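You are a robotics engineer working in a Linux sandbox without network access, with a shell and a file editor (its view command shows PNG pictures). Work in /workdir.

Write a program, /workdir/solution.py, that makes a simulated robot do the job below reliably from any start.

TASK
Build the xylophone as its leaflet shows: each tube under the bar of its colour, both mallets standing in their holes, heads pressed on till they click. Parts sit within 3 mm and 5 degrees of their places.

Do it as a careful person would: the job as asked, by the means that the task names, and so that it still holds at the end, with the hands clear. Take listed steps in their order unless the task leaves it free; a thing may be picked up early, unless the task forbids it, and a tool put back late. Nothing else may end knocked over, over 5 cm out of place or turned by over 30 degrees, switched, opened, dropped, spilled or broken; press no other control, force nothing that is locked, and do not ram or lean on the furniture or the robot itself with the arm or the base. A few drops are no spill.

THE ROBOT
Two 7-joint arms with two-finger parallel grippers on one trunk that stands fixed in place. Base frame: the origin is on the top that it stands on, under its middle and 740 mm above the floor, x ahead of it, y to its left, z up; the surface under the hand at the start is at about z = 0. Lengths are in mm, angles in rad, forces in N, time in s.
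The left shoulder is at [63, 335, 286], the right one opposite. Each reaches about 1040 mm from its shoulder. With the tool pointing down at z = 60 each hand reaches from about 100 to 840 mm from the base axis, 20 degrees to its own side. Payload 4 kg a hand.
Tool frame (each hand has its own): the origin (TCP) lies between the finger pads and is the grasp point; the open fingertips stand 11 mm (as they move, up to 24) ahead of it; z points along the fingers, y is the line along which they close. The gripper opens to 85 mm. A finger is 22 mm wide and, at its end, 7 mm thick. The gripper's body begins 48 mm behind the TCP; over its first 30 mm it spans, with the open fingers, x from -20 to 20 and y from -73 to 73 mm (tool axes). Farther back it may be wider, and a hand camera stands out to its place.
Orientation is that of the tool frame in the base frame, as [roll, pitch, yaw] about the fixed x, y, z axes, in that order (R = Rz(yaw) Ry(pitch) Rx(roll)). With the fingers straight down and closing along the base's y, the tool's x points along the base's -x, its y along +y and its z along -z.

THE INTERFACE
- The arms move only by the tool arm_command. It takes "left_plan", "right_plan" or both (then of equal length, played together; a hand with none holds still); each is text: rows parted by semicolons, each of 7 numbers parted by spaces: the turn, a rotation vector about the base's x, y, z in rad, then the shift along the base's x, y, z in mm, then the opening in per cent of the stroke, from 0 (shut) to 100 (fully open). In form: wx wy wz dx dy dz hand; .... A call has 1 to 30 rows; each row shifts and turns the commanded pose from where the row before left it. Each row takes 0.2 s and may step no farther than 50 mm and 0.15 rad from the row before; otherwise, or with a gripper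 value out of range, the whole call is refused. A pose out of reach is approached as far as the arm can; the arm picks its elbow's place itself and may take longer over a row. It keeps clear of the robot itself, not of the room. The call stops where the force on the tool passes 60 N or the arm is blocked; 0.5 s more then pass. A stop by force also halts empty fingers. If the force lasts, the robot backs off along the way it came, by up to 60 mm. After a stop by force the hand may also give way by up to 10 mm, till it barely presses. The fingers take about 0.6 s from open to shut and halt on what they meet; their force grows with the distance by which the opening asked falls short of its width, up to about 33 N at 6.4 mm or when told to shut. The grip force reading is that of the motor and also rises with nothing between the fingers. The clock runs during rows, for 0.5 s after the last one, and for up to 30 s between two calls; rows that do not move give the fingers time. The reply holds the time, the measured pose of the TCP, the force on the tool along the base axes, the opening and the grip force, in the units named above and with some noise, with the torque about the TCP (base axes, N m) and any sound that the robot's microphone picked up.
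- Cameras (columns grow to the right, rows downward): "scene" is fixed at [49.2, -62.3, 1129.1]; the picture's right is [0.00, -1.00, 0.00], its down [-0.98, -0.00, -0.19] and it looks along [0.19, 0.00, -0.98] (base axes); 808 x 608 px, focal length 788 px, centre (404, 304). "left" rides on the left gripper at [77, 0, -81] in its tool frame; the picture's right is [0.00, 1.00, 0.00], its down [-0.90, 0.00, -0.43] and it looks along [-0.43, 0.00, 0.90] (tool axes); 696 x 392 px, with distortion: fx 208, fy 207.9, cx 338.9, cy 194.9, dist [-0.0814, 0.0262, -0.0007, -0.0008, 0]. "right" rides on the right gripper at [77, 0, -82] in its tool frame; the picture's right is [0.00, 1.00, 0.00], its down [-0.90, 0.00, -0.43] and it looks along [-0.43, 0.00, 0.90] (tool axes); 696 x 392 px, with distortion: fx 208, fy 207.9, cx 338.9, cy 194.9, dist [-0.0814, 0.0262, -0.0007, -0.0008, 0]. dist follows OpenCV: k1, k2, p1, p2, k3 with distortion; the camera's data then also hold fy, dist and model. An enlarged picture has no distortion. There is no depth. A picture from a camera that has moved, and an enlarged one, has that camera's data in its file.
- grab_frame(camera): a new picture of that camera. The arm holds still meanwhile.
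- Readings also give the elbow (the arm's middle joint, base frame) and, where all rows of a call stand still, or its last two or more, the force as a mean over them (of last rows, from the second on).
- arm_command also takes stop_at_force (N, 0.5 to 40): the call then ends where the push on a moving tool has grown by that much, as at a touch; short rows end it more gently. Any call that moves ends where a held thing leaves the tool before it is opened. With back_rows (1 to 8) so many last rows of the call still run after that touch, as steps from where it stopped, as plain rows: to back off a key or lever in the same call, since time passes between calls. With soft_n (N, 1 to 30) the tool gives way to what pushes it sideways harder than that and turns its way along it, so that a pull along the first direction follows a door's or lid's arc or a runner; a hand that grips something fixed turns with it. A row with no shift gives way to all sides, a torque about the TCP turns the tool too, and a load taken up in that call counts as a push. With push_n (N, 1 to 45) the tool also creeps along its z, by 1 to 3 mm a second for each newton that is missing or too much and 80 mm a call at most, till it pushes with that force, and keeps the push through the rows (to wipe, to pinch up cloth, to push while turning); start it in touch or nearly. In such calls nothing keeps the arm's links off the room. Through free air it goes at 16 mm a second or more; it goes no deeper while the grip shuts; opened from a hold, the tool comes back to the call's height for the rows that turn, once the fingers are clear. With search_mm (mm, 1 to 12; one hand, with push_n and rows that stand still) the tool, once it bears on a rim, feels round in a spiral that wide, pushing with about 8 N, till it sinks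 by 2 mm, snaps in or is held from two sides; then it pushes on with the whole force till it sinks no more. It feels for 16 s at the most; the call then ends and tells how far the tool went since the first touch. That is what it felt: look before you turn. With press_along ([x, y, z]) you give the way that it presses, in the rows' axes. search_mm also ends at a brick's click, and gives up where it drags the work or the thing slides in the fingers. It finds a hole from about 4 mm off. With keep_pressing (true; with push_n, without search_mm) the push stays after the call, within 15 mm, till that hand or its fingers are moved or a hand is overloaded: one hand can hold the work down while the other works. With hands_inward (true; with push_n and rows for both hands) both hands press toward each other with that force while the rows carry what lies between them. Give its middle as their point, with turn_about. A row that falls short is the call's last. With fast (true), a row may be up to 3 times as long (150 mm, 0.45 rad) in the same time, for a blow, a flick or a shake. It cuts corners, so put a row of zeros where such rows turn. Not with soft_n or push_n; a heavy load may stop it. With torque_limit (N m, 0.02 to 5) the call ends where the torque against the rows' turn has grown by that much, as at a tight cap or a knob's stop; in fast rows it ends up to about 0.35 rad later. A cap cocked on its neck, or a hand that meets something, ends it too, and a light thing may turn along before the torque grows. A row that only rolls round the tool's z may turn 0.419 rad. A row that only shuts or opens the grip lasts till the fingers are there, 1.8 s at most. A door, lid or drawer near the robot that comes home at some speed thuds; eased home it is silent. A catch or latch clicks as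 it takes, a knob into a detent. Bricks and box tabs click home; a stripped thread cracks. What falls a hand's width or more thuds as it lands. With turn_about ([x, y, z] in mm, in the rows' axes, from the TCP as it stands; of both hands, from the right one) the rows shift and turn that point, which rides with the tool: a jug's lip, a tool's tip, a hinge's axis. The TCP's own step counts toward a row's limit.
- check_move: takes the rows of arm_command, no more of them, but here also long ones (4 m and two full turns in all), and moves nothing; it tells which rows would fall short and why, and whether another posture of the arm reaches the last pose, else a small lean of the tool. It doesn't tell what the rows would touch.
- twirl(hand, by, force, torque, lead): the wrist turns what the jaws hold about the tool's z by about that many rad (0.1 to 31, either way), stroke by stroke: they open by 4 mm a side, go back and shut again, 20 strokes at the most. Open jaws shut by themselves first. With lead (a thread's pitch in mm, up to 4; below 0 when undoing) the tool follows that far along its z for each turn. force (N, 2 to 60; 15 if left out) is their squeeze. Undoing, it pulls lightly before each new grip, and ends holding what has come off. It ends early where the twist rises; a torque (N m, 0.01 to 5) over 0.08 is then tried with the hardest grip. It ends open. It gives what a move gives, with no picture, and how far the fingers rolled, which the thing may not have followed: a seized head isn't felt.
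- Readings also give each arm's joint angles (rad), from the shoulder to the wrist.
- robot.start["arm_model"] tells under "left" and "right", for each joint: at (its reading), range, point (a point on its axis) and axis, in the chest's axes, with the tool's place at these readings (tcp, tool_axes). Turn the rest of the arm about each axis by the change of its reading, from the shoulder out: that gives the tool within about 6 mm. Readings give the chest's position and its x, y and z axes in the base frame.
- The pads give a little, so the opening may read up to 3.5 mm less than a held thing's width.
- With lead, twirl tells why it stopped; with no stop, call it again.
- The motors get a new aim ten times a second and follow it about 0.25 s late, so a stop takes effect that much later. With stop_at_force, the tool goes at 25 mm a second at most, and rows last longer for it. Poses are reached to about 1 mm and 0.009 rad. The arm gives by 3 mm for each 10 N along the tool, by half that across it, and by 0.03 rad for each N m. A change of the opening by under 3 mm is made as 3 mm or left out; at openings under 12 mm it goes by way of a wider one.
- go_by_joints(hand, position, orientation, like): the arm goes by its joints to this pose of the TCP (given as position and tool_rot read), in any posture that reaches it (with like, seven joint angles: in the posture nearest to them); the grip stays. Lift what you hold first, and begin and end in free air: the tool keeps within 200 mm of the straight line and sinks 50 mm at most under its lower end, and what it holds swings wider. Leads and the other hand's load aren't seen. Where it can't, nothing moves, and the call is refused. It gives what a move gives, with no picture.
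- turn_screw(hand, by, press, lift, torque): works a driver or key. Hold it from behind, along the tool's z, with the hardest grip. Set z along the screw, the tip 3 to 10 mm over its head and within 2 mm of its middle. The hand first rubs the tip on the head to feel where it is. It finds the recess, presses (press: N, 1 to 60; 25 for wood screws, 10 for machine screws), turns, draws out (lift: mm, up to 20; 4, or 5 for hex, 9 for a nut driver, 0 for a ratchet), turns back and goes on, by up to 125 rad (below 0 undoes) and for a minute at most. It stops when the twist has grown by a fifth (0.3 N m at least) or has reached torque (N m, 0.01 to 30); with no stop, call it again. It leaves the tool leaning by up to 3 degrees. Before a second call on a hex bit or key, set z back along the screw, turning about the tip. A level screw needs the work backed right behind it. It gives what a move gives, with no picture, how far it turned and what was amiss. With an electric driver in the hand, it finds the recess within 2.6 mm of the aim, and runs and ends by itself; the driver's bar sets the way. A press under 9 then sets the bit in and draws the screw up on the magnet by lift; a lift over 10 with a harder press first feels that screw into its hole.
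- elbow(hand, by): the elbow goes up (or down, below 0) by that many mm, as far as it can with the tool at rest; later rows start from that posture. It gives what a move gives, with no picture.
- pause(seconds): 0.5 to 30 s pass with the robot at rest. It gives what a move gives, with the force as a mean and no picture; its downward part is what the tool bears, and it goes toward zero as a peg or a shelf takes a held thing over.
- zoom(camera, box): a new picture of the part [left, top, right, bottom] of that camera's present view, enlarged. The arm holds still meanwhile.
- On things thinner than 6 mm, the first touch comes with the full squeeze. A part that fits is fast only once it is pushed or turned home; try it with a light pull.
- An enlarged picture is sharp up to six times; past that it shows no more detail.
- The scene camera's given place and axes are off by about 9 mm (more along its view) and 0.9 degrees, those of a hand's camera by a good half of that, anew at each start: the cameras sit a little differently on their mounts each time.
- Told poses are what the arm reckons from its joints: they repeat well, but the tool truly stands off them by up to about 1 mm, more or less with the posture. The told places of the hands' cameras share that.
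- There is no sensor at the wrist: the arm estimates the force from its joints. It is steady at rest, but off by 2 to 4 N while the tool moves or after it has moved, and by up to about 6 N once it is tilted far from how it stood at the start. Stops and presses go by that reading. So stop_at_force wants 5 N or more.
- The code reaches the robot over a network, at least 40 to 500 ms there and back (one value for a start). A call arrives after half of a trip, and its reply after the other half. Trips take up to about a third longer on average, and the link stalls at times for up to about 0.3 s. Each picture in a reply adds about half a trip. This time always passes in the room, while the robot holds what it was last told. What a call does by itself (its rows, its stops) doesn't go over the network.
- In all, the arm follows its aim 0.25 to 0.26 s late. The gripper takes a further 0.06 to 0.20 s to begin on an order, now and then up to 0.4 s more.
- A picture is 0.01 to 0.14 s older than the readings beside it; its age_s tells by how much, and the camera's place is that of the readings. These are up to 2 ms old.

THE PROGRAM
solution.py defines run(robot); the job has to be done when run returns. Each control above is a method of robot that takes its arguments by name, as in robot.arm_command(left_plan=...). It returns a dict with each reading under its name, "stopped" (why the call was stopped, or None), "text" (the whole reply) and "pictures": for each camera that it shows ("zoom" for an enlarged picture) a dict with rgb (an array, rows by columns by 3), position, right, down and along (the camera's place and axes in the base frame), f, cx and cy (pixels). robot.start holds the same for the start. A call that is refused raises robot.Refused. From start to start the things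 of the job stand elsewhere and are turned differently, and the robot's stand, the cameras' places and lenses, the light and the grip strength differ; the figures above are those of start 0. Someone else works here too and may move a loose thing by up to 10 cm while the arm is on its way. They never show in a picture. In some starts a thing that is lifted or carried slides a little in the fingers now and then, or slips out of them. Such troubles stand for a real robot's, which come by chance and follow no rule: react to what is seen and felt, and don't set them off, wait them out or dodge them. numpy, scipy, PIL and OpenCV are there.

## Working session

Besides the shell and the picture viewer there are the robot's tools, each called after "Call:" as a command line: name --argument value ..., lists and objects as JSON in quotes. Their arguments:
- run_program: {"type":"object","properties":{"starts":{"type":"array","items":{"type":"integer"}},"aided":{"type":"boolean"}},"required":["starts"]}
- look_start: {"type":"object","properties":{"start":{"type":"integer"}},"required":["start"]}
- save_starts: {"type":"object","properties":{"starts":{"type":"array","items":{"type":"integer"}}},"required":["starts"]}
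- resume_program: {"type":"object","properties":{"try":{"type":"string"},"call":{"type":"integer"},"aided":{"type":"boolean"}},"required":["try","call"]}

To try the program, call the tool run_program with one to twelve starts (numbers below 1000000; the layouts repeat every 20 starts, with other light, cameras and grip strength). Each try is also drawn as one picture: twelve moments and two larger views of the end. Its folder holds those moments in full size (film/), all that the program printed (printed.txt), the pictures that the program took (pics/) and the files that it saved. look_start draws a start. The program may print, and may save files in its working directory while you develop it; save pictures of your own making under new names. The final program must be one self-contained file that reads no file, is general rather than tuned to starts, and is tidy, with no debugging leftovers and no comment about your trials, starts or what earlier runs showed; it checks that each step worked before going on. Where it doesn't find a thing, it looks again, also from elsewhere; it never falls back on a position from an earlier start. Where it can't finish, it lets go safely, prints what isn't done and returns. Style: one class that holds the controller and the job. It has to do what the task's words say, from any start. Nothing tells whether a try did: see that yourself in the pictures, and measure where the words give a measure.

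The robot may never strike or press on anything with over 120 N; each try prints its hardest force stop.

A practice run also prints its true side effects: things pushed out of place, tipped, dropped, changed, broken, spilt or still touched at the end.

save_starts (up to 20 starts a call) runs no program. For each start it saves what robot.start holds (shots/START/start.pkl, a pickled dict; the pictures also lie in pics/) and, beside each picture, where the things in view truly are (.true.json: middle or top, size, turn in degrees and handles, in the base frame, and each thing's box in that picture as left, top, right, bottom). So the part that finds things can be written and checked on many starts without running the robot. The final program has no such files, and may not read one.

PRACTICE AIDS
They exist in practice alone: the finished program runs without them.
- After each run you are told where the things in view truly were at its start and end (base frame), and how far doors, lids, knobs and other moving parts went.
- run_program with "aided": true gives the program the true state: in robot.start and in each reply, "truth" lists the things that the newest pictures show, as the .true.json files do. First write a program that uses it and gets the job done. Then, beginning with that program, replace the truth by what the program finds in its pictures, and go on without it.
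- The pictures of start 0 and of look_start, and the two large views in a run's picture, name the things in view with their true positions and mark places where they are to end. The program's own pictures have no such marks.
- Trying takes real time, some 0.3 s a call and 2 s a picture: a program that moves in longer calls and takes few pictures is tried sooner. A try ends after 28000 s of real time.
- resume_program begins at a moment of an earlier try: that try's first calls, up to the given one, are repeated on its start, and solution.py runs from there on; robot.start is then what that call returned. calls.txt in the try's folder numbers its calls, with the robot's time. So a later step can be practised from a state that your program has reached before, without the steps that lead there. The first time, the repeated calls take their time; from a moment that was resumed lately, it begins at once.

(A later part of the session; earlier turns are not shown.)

View /workdir/v/a.jpg

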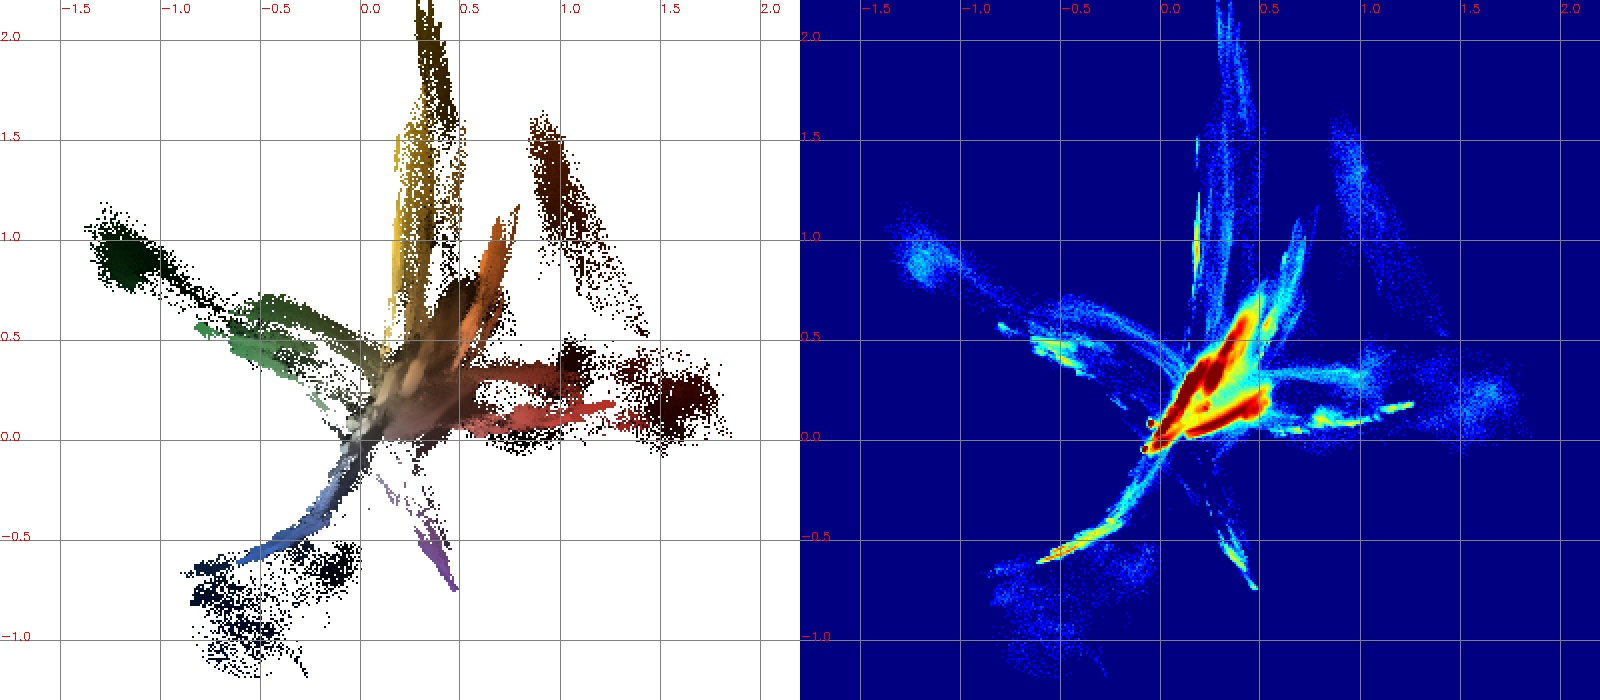

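```bash
cd /workdir && ls -la . src old runs | head -100 && cat src/a_geometry.py
```

```text
.:
total 76
drwxr-xr-x  9 agent agent 4096 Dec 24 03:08 .
drwxr-xr-x 22 root  root  4096 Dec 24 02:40 ..
-rw-r--r--  1 agent agent  567 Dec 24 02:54 ba0.pkl
-rw-r--r--  1 agent agent 1879 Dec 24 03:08 col.py
-rw-r--r--  1 agent agent 1342 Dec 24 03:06 collect.py
-rw-r--r--  1 agent agent  731 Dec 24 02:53 mont.py
drwxr-xr-x  2 agent agent 4096 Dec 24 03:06 old
drwxr-xr-x  2 agent agent 4096 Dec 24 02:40 pics
-rw-r--r--  1 agent agent 1358 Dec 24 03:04 rect.py
drwxr-xr-x 14 agent agent 4096 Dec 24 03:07 runs
drwxr-xr-x 22 agent agent 4096 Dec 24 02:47 shots
-rw-r--r--  1 agent agent 8349 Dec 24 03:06 solution.py
drwxr-xr-x  2 agent agent 4096 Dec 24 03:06 src
drwxr-xr-x  3 agent agent 4096 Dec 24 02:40 start0
-rw-r--r--  1 agent agent  897 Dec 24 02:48 truth.py
drwxr-xr-x  2 agent agent 4096 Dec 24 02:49 v

old:
total 32
drwxr-xr-x 2 agent agent 4096 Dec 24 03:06 .
drwxr-xr-x 9 agent agent 4096 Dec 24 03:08 ..
-rw-r--r-- 1 agent agent 3888 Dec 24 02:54 ba0.py
-rw-r--r-- 1 agent agent  897 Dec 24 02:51 e1.py
-rw-r--r-- 1 agent agent 1892 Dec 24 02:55 e2.py
-rw-r--r-- 1 agent agent 2191 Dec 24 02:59 e3.py
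-rw-r--r-- 1 agent agent 4451 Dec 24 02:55 lib0.py

runs:
total 56
drwxr-xr-x 14 agent agent 4096 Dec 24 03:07 .
drwxr-xr-x  9 agent agent 4096 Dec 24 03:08 ..
drwxr-xr-x  3 agent agent 4096 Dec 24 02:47 002_start1
drwxr-xr-x  4 agent agent 4096 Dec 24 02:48 003_start0
drwxr-xr-x  4 agent agent 4096 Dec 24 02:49 004_start0
drwxr-xr-x  4 agent agent 4096 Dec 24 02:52 005_start2
drwxr-xr-x  4 agent agent 4096 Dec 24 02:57 006_start0
drwxr-xr-x  4 agent agent 4096 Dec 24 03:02 007_start0
drwxr-xr-x  4 agent agent 4096 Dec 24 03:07 008_start14
drwxr-xr-x  4 agent agent 4096 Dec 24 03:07 008_start18
drwxr-xr-x  4 agent agent 4096 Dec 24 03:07 008_start3
drwxr-xr-x  4 agent agent 4096 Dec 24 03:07 008_start4
drwxr-xr-x  4 agent agent 4096 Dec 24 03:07 008_start6
drwxr-xr-x  4 agent agent 4096 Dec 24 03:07 008_start9

src:
total 16
drwxr-xr-x 2 agent agent 4096 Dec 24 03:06 .
drwxr-xr-x 9 agent agent 4096 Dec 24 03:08 ..
-rw-r--r-- 1 agent agent 7007 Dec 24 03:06 a_geometry.py
"""Builds the xylophone of the leaflet: tubes, bars, mallet sticks, mallet heads.

Every thing is a model of convex solids and flat circles. The same models serve to find
the things in the hand cameras' pictures, to measure a part between the fingers, and to
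draw the height map on which grips and ways are checked. Lengths are in mm, angles in
rad, and a pose is a 4 x 4 matrix.
"""
from functools import lru_cache
from itertools import product
from types import SimpleNamespace as Record

import cv2
import numpy as np
from scipy.optimize import least_squares
from scipy.spatial import ConvexHull
from scipy.spatial.transform import Rotation

DEG = np.pi / 180
UP = np.array([0.0, 0.0, 1.0])
HANDS = ("left", "right")


# ---------------------------------------------------------------- geometry

def pose(position=(0, 0, 0), turn=(0, 0, 0)):
    result = np.eye(4)
    result[:3, :3] = cv2.Rodrigues(np.array(turn, float))[0]
    result[:3, 3] = position
    return result


def pose_from_axes(position, x, y, z):
    result = pose(position)
    result[:3, :3] = Rotation.from_matrix(np.column_stack([x, y, z])).as_matrix()
    return result


def inverse(frame):
    return np.linalg.inv(frame)


def apply(frame, points):
    return np.asarray(points, float) @ frame[:3, :3].T + frame[:3, 3]


def raised(frame, height):
    return pose(height * UP) @ frame


def difference(start, end):
    """The turn and the shift, in base axes, that lead from one pose to another."""
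    turn = Rotation.from_matrix(end[:3, :3] @ start[:3, :3].T).as_rotvec()
    return np.r_[turn, end[:3, 3] - start[:3, 3]]


def nudged(frame, step, pivot=None):
    """The pose turned about a pivot (by default its origin) and shifted, in base axes."""
    pivot = frame[:3, 3] if pivot is None else pivot
    return pose(pivot + step[3:], step[:3]) @ pose(-pivot) @ frame


def unit(vector):
    return vector / np.linalg.norm(vector, axis=-1, keepdims=True)


def downward(position, yaw, pitch=0.0):
    """A tool pose with the fingers down and the camera on the side given by yaw."""
    return pose(position, yaw * UP) @ pose(turn=(np.pi, 0, 0)) @ pose(turn=(0, pitch, 0))


def circle(radius, centre=(0, 0, 0), count=48):
    angles = np.linspace(0, 2 * np.pi, count, endpoint=False)
    return radius * np.column_stack([np.cos(angles), np.sin(angles), 0 * angles]) + centre


def lathe(*profile, count=48):
    return np.vstack([circle(radius, (0, 0, z), count) for radius, z in profile])


def block(xs, ys, zs):
    return np.array(list(product(xs, ys, zs)), float)


def prism(xs, corners):
    return np.array([(x, y, z) for x in xs for y, z in corners], float)


def skin(solids, spacing):
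    """Points spread over the surface of convex solids."""
    points = []
    for solid in solids:
        for a, b, c in solid[ConvexHull(solid).simplices]:
            count = int(np.linalg.norm([a - b, b - c, c - a], axis=1).max() / spacing) + 1
            i, j = np.triu_indices(count + 1)
            points.append(a + np.outer(i, b - a) / count + np.outer(j - i, c - a) / count)
    points = np.vstack(points)
    corners = np.vstack(solids)
    kept = np.unique(np.round(points / (0.6 * spacing)), axis=0, return_index=True)[1]
    return np.vstack([points[kept], corners])


# ---------------------------------------------------------------- the hand and the arm

STROKE = 85.0
PAD_HALF_WIDTH = 11.0


def finger_tip(gap):
    """How far the fingertips stand ahead of the TCP at an opening."""
    return np.sqrt(57.5 ** 2 - (gap / 2 - 5.5) ** 2) - 33.0


@lru_cache(maxsize=None)
def finger_solids(gap):
    y, tip = gap / 2, finger_tip(gap)
    knuckle = -88 + 0.3 * (STROKE - gap)
    side = [
        block((-11, 11), (y, y + 7.5), (tip - 38, tip)),
        prism((-9, 9), [(y + 5, tip - 5), (y + 12.5, tip - 6), (y + 32, tip - 47),
                        (y + 2, tip - 47)]),
        prism((-15, 15), [(y + 21, tip - 45), (y + 33, tip - 48), (69, knuckle),
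                          (64, knuckle - 8), (30, -88)]),
        prism((-20, 20), [(y + 1, tip - 38), (y + 14, tip - 40), (20, -80), (6, -78)]),
    ]
    return side + [solid * (1, -1, 1) for solid in side]


HAND_BODY = [
    prism((-20, 20), [(-22, -47), (22, -47), (43, -78), (-43, -78), (38, -95), (-38, -95)]),
    lathe((30, -84), (40, -96), (40, -250), (48, -270), (48, -350), count=12),
    block((-59, -30), (-19, 19), (-118, -75)),
    prism((-17, 17), [(60, -87), (84, -75), (101, -106), (77, -119), (35, -126), (35, -112)]
          )[:, [1, 0, 2]],
    block((25, 73), (-47, 47), (-168, -134)),
]


@lru_cache(maxsize=None)
def hand_points(gap):
    return np.vstack([skin(finger_solids(gap), 5), skin(HAND_BODY, 9)])


def read_arm(start, hand):
    """The arm's joints in the base frame, from the model that the robot gives."""
    model = start["arm_model"][hand]
    chest = pose_from_axes(start["chest position"], *start["chest axes"])
    return Record(at=np.array(model["at"]), range=np.array(model["range"]),
                  points=apply(chest, model["point"]),
                  axes=unit(np.array(model["axis"]) @ chest[:3, :3].T),
                  tool=chest @ pose_from_axes(model["tcp"], *model["tool_axes"]))


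def forward(arm, angles):
    """The tool's pose, and each joint's point and axis, at these joint angles."""
    link, points, axes = np.eye(4), [], []
    for point, axis, angle in zip(arm.points, arm.axes, angles - arm.at):
        points.append(apply(link, point))
        axes.append(link[:3, :3] @ axis)
        joint = pose(point, angle * axis)
        joint[:3, 3] -= joint[:3, :3] @ point
        link = link @ joint
    return link @ arm.tool, np.array(points), np.array(axes)


def posture(arm, target):
    """Joint angles that reach a pose with the elbow up and room to spare, or None."""
    wrist = apply(target, (0, 0, -310)) - arm.points[1]
    if not 265 < np.linalg.norm(wrist) < 722:
        return None
    heading = np.arctan2(wrist[1], wrist[0]) * arm.axes[0, 2]
    free = [0, 1, 3, 4, 5, 6]
    for swivel in (0, 0.5, -0.5, 1, -1):
        angles = np.array([heading + swivel, 0.4, swivel, 1.6, 0, 1.1, 0])
        for _ in range(25):
            tool, points, axes = forward(arm, angles)
            error = difference(tool, target) / (1, 1, 1, 300, 300, 300)
            if np.abs(error).max() < 2e-3:
                break
            slopes = np.hstack([axes, np.cross(axes, tool[:3, 3] - points) / 300])[free]
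            step = np.linalg.solve(slopes @ slopes.T + 2e-3 * np.eye(6), slopes @ error)
            angles[free] += step * min(1, 0.8 / np.abs(step).max())
        else:
            continue
        if np.cos(angles[4]) < -0.5:
            angles[4:] = angles[4] + np.pi, -angles[5], angles[6] + np.pi
        angles = (angles + np.pi) % (2 * np.pi) - np.pi
        spare = np.minimum(angles - arm.range[:, 0], arm.range[:, 1] - angles)
        if (spare > (0.2, 0.1, 0.1, 0.04, 0.2, 0.06, 0.15)).all() and points[3, 2] > 340:
            return angles
    return None
```

```bash
cd /workdir && cat collect.py && cat truth.py mont.py && python truth.py | head -80
```

```text
import pickle
def run(robot):
    st=robot.start; arms={h:read_arm(st,h) for h in HANDS}; S=dict(st); shots=[]
    def cur(h): return pose(S[h+'_position'],Rotation.from_euler('xyz',S[h+'_tool_rot']).as_rotvec())
    def go(h,T):
        d=difference(cur(h),T);n=int(max(np.linalg.norm(d[:3])/.14,np.linalg.norm(d[3:])/48))+1
        t=';'.join([' '.join('%.4f'%v for v in d/n)+' 100']*n+['0 0 0 0 0 0 100'])
        if len(shots)==2: print(robot.check_move(**{h+'_plan':t}))
        S.update(robot.arm_command(**{h+'_plan':t}))
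    def joints(h,T):
        q=posture(arms[h],T)
        try: S.update(robot.go_by_joints(hand=h,position=T[:3,3].tolist(),orientation=Rotation.from_matrix(T[:3,:3]).as_euler('xyz').tolist(),like=q.tolist()))
        except robot.Refused as e: print('refused',h,e)
    for h in HANDS:
        T=cur(h);T[2,3]=410;T[0,3]=min(T[0,3],420);go(h,T)
    park={h:downward((150,s*650,400),s*1.3) for h,s in zip(HANDS,(1,-1))}
    for h in HANDS: joints(h,park[h])
    for h,ys in (('left',(330,10)),('right',(-640,-310))):
        for y in ys:
            go(h,downward((340,y,400),0))
            for box in ([219,5,459,140],[219,105,459,240]):
                z=robot.zoom(camera=h,box=box)['pictures']['zoom'];shots.append((h,z))
        if h=='left': go(h,park[h])
    pickle.dump((st,shots),open('shots.pkl','wb'))
import json,pickle
def things(i):
    seen=set();out=[]
    for c in ['scene','left','right']:
        for t in json.load(open(f'shots/{i}/pics/000_{c}.true.json'))['things']:
            k=(t['name'],tuple(t.get('centre',t.get('top',[0]))))
            if k in seen: continue
            seen.add(k); out.append(t)
    return out
if __name__=='__main__':
  for i in range(20):
    print('---',i)
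    s=pickle.load(open(f'shots/{i}/start.pkl','rb'))
    print(s['left_position'],s['right_position'],s['pictures']['scene']['position'],s['pictures']['scene']['f'], s['left_tool_rot'],s['right_tool_rot'])
    out=[]
    for t in things(i):
        if 'yaw' not in t: out.append(t['name']); continue
        out.append('%s %d,%d/%d'%(t['name'].replace(' resonator tube','T').replace('-dot bar','B').replace('mallet ','').replace('xylophone ',''),*t['centre'][:2],t['yaw']))
    print('; '.join(out))
import sys,cv2,numpy as np,glob
def mont(ims,cols,out,scale=1):
    ims=[cv2.imread(i) if isinstance(i,str) else i for i in ims]
    ims=[cv2.cvtColor(i,cv2.COLOR_GRAY2BGR) if i.ndim==2 else i for i in ims]
    if scale!=1: ims=[cv2.resize(i,None,fx=scale,fy=scale,interpolation=cv2.INTER_AREA) for i in ims]
    rows=[]
    W=max(i.shape[1] for i in ims)
    for k in range(0,len(ims),cols):
        r=ims[k:k+cols];H=max(i.shape[0] for i in r)
        r=[cv2.copyMakeBorder(i,0,H-i.shape[0],0,W-i.shape[1],0) for i in r]+[np.zeros((H,W,3),np.uint8)]*(cols-len(r))
        rows.append(np.hstack(r))
    cv2.imwrite(out,np.vstack(rows))
if __name__=='__main__':
    mont(sys.argv[3:],int(sys.argv[1]),'v/a.jpg',float(sys.argv[2]))
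--- 0
[457.6, 36.4, 373.9] [381.3, -257.8, 373.2] [  49.2  -62.3 1129.1] 788.3 [-3.14, 0.0, -3.138] [-3.14, 0.002, -3.142]
redT 317,-357/-146; redB 351,202/-90; orangeT 182,-164/13; orangeB 404,72/-80; yellowT 277,-203/1; yellowB 501,320/-74; greenT 205,-76/-167; greenB 342,150/-95; blueT 480,-178/116; blueB 398,249/-89; stick 371,-416/-93; stick 368,-464/-94; head 412,-296/-75; head 488,-481/-35; frame 378,-110/-90; leaflet 615,-120/-91
--- 1
[424.2, 176.8, 321.7] [495.3, -224.6, 299.9] [  37.3  -63.3 1083.6] 831.4 [3.141, 0.0, -3.14] [3.138, -0.002, 3.14]
redT 463,-208/-100; redB 214,34/0; orangeT 207,-371/-45; orangeB 392,172/-87; yellowT 495,-140/-11; yellowB 403,396/-68; greenT 364,-233/-124; greenB 384,228/-90; blueT 188,-255/-62; blueB 425,297/-70; stick 429,-338/-121; stick 404,-380/-121; head 486,-78/-133; head 301,-184/-170; stick rest 416,-359/-121; leaflet 627,4/-89
--- 2
[362.8, 100.1, 353.6] [520.6, -372.4, 278.5] [ 83.4 866.4 577.8] 726.7 [3.141, 0.0, -3.14] [3.141, 0.002, -3.14]
redT 211,-265/-58; redB 337,284/-81; orangeT 240,-34/11; orangeB 151,26/156; yellowT 318,-236/141; yellowB 439,428/-99; greenT 422,-221/175; greenB 381,205/96; blueT 477,109/-98; blueB 540,280/100; stick 346,-334/-58; stick 371,-376/-59; head 213,-112/-29; head 277,101/4; stick rest 359,-355/-58; frame 378,-10/-90
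--- 3
[455.3, -65.2, 371.9] [207.6, -781.8, 278.0] [ -437.5 -1770.5  1055. ] 835.2 [-3.142, 0.0, -3.141] [-3.141, 0.0, -3.141]
redT 149,-619/-52; redB 305,-104/-94; orangeT 219,-480/-8; orangeB 262,-227/-99; yellowT 297,-644/-96; yellowB 370,31/86; greenT 198,-298/-127; greenB 348,-167/-91; blueT 247,-645/77; blueB 362,-39/-84; stick 463,-754/-106; stick 449,-801/-106; head 350,-742/97; head 213,-593/-57; brown pizza-style box inner wall; brown pizza-style box wall top
--- 4
[419.0, 189.1, 359.9] [356.3, -120.9, 376.8] [ -14.5  -33.3 1168.4] 737.3 [3.141, 0.0, 3.142] [3.142, 0.0, -3.141]
redT 432,-223/6; redB 357,345/-93; orangeT 358,-235/99; orangeB 82,120/112; yellowT 223,101/71; yellowB 478,469/-84; greenT 368,-154/-15; greenB 255,239/116; blueT 129,20/-148; blueB 267,432/-64; stick 411,-297/-96; stick 406,-345/-96; head 186,-115/-112; head 236,-147/-107; leaflet 570,52/-89; frame 328,40/-90
--- 5
[457.7, 47.4, 383.4] [472.2, -442.1, 360.2] [ -745.9 -1093.1  1090.7] 835.2 [-3.14, 0.003, -3.141] [-3.14, 0.002, -3.14]
redT 371,-429/104; redB 365,277/-96; orangeT 488,-29/65; orangeB 221,-55/-163; yellowT 552,-192/12; yellowB 428,406/-83; greenT 139,-172/-146; greenB 310,204/-100; blueT 418,-229/-104; blueB 417,338/-96; stick 408,-326/-90; stick 408,-374/-90; head 356,-218/37; head 254,-195/-9; leaflet 625,60/-90; frame 378,-10/-90
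--- 6
[452.6, 80.5, 301.8] [503.5, -371.1, 305.3] [ -35.3 -866.8  670.2] 752.9 [3.142, 0.0, 3.141] [-3.14, 0.0, -3.14]
redT 372,-349/121; redB 410,192/-92; orangeT 407,-296/99; orangeB 411,83/-89; yellowT 272,-74/39; yellowB 406,304/-87; greenT 207,-166/46; greenB 367,137/-86; blueT 487,6/-142; blueB 379,249/-85; stick 433,-431/-83; stick 439,-479/-83; head 538,-366/46; head 324,-508/-94; stick rest 436,-455/-83; leaflet 632,-110/-90
--- 7
[455.8, 62.7, 374.7] [407.7, -360.3, 309.8] [ -19.6   -6.8 1108.9] 741.8 [-3.14, 0.002, -3.14] [3.141, 0.002, 3.142]
redT 376,-258/-170; redB 438,239/-90; orangeT 193,-420/-157; orangeB 151,-65/127; yellowT 142,-205/12; yellowB 450,364/-92; greenT 300,-272/161; greenB 258,127/-73; blueT 576,-337/102; blueB 237,261/-90; stick 339,-373/-76; stick 350,-420/-77; head 212,-192/59; head 221,-291/-43; stick rest 344,-396/-76; leaflet 535,-77/-84
--- 8
[455.4, -61.6, 373.9] [207.1, -781.5, 279.4] [ -161.3 -1022.5   742.4] 708.8 [3.141, 0.0, -3.14] [-3.142, 0.0, -3.141]
redT 201,-675/-89; redB 384,-7/-88; orangeT 393,-512/81; orangeB 219,-128/98; yellowT 267,-499/-160; yellowB 357,128/-87; greenT 173,-265/-142; greenB 353,-60/-87; blueT 318,-715/59; blueB 349,61/-89; stick 357,-602/-79; stick 366,-649/-80; head 449,-707/-100; head 230,-599/44; brown pizza-style box inner wall; brown pizza-style box wall top
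--- 9
[458.8, 42.6, 382.7] [359.7, -286.6, 331.9] [  59.9  -82.1 1139.7] 643.5 [-3.141, 0.0, -3.138] [3.142, 0.0, -3.142]
redT 603,-375/-6; redB 298,192/-84; orangeT 164,-371/152; orangeB 159,-22/1; yellowT 421,-333/-3; yellowB 486,319/-93; greenT 241,-73/29; greenB 375,85/-110; blueT 267,-313/-92; blueB 394,265/-86; stick 428,-429/-76; stick 440,-477/-76; head 168,-245/31; head 331,-333/117; frame 378,-110/-90; leaflet 615,-112/-91
--- 10
[433.5, 154.1, 316.8] [412.1, -204.5, 361.4] [ -74.2  115.  1397.2] 835.2 [3.141, 0.0, -3.14] [3.141, 0.002, -3.14]
redT 551,-389/-80; redB 398,287/-93; orangeT 453,-203/138; orangeB 363,178/-84; yellowT 476,-117/105; yellowB 195,255/-107; greenT 381,-194/165; greenB 397,232/-91; blueT 312,-186/81; blueB 474,385/83; stick 408,-326/-90; stick 408,-374/-90; head 200,-53/-30; head 551,-269/163; frame 378,-10/-90; leaflet 632,-10/-90
--- 11
[455.9, -60.6, 382.4] [171.0, -662.2, 346.7] [-91.9 388.9 708.4] 682.2 [3.142, 0.0, 3.141] [-3.141, 0.0, 3.141]
redT 415,-562/70; redB 433,-58/-92; orangeT 224,-474/17; orangeB 331,-183/-86; yellowT 144,-550/117; yellowB 295,65/-89; greenT 243,-704/77; greenB 341,-107/-92; blueT 506,-722/-171; blueB 354,7/-86; stick 369,-669/-89; stick 370,-718/-89; head 294,-545/176; head 343,-581/131; stick rest 369,-693/-89; brown pizza-style box inner wall
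--- 12
[540.3, 58.2, 310.4] [445.5, -311.5, 280.8] [-341.9 1023.9 1399.5] 835.2 [-3.141, 0.0, 3.141] [-3.141, 0.0, 3.142]
redT 183,-208/95; redB 329,197/95; orangeT 229,-439/-84; orangeB 341,66/-95; yellowT 191,-303/-40; yellowB 451,319/-79; greenT 250,-254/-134; greenB 365,133/-92; blueT 488,-295/-96; blueB 398,249/-89; stick 432,-427/-83; stick 439,-476/-83; head 241,-136/157; head 420,-337/-137; leaflet 627,-86/-89; frame 378,-110/-90
--- 13
[424.4, 175.0, 313.9] [479.4, -256.7, 320.9] [-541.2 1036.  1365.8] 835.2 [3.14, 0.0, -3.142] [-3.141, 0.002, -3.141]
redT 434,-199/-28; redB 419,301/-89; orangeT 487,-93/131; orangeB 200,99/-61; yellowT 169,-140/32; yellowB 364,423/-83; greenT 230,-107/178; greenB 290,234/-84; blueT 372,-325/12; blueB 371,360/-88; stick 511,-331/-88; stick 512,-380/-88; head 278,-275/76; head 341,-197/46; stick rest 512,-356/-88; frame 378,-10/-90
--- 14
[453.0, -78.5, 308.0] [62.1, -676.5, 336.3] [ -506.7 -1348.1   912.1] 835.2 [-3.142, 0.0, -3.141] [3.142, 0.0, -3.142]
redT 436,-755/-68; redB 246,-170/89; orangeT 369,-719/77; orangeB 252,-277/-94; yellowT 75,-511/173; yellowB 322,-44/-90; greenT -4,-602/108; greenB 269,-219/-91; blueT 113,-561/-96; blueB 135,-87/103; stick 213,-752/-119; stick 190,-795/-119; head 333,-820/-154; head 310,-673/2; blue patch lead; stick rest 201,-774/-119
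--- 15
[541.1, 47.5, 315.6] [380.1, -258.7, 347.7] [-238.7 -688.1 1172.7] 835.2 [-3.142, 0.0, 3.142] [-3.142, 0.0, -3.142]
redT 485,-371/-52; redB 349,242/-88; orangeT 151,-329/-93; orangeB 349,119/-87; yellowT 328,-314/-97; yellowB 331,376/95; greenT 212,-112/151; greenB 277,185/-83; blueT 395,-270/176; blueB 323,300/-85; stick 357,-376/-86; stick 361,-424/-86; head 233,-406/-89; head 132,-174/37; leaflet 562,-60/-91; frame 328,-60/-90
--- 16
[455.9, -54.0, 382.5] [404.8, -506.6, 354.9] [   13.4 -1008.    833.4] 596.5 [3.14, -0.002, 3.141] [3.141, 0.0, 3.141]
redT 197,-358/76; redB 425,-67/-92; orangeT 491,-586/61; orangeB 376,-168/-94; yellowT 487,-400/156; yellowB 488,63/-82; greenT 157,-706/-9; greenB 398,-117/-91; blueT 198,-559/158; blueB 294,12/-73; stick 400,-671/-93; stick 397,-720/-93; head 402,-552/178; head 266,-411/-9; frame 378,-360/-90; leaflet 632,-360/-90
--- 17
[341.0, 157.4, 375.3] [487.4, -240.2, 293.5] [-474.5 -612.1 1115.7] 835.2 [3.141, -0.002, -3.136] [3.141, 0.001, -3.141]
redT 505,-246/76; redB 446,293/-94; orangeT 489,40/148; orangeB 221,162/-87; yellowT 231,6/109; yellowB 309,435/-94; greenT 118,-220/98; greenB 388,227/-95; blueT 373,-222/-46; blueB 368,371/-98; stick 405,-306/-87; stick 407,-354/-88; head 495,-79/43; head 498,-152/-118; stick rest 406,-330/-88; leaflet 634,-29/-90
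--- 18
[455.5, -61.1, 382.8] [344.9, -523.5, 357.5] [  20.8 -852.7  970.3] 704.5 [3.142, 0.0, 3.141] [3.14, 0.004, -3.14]
redT 220,-579/-120; redB 414,-66/-94; orangeT 432,-294/137; orangeB 348,-175/-91; yellowT 528,-613/-107; yellowB 399,84/-87; greenT 454,-767/-32; greenB 366,-122/-86; blueT 373,-583/74; blueB 242,-6/-84; stick 382,-654/-92; stick 380,-702/-93; head 274,-549/-103; head 429,-512/-32; frame 328,-360/-90; stick rest 381,-678/-93
--- 19
[363.0, 99.0, 364.0] [417.8, -192.8, 363.4] [  48.9 -263.8 1056.7] 680.6 [-3.141, 0.0, 3.141] [3.141, 0.0, 3.14]
redT 347,-208/143; redB 377,293/-92; orangeT 219,57/89; orangeB 494,85/10; yellowT 194,-271/144; yellowB 418,417/-86; greenT 285,-280/-34; greenB 214,181/70; blueT 157,-117/-37; blueB 406,354/-80; stick 461,-294/-108; stick 446,-340/-108; head 421,-222/159; head 265,-344/165; frame 378,-10/-90; stick rest 453,-317/-108
```

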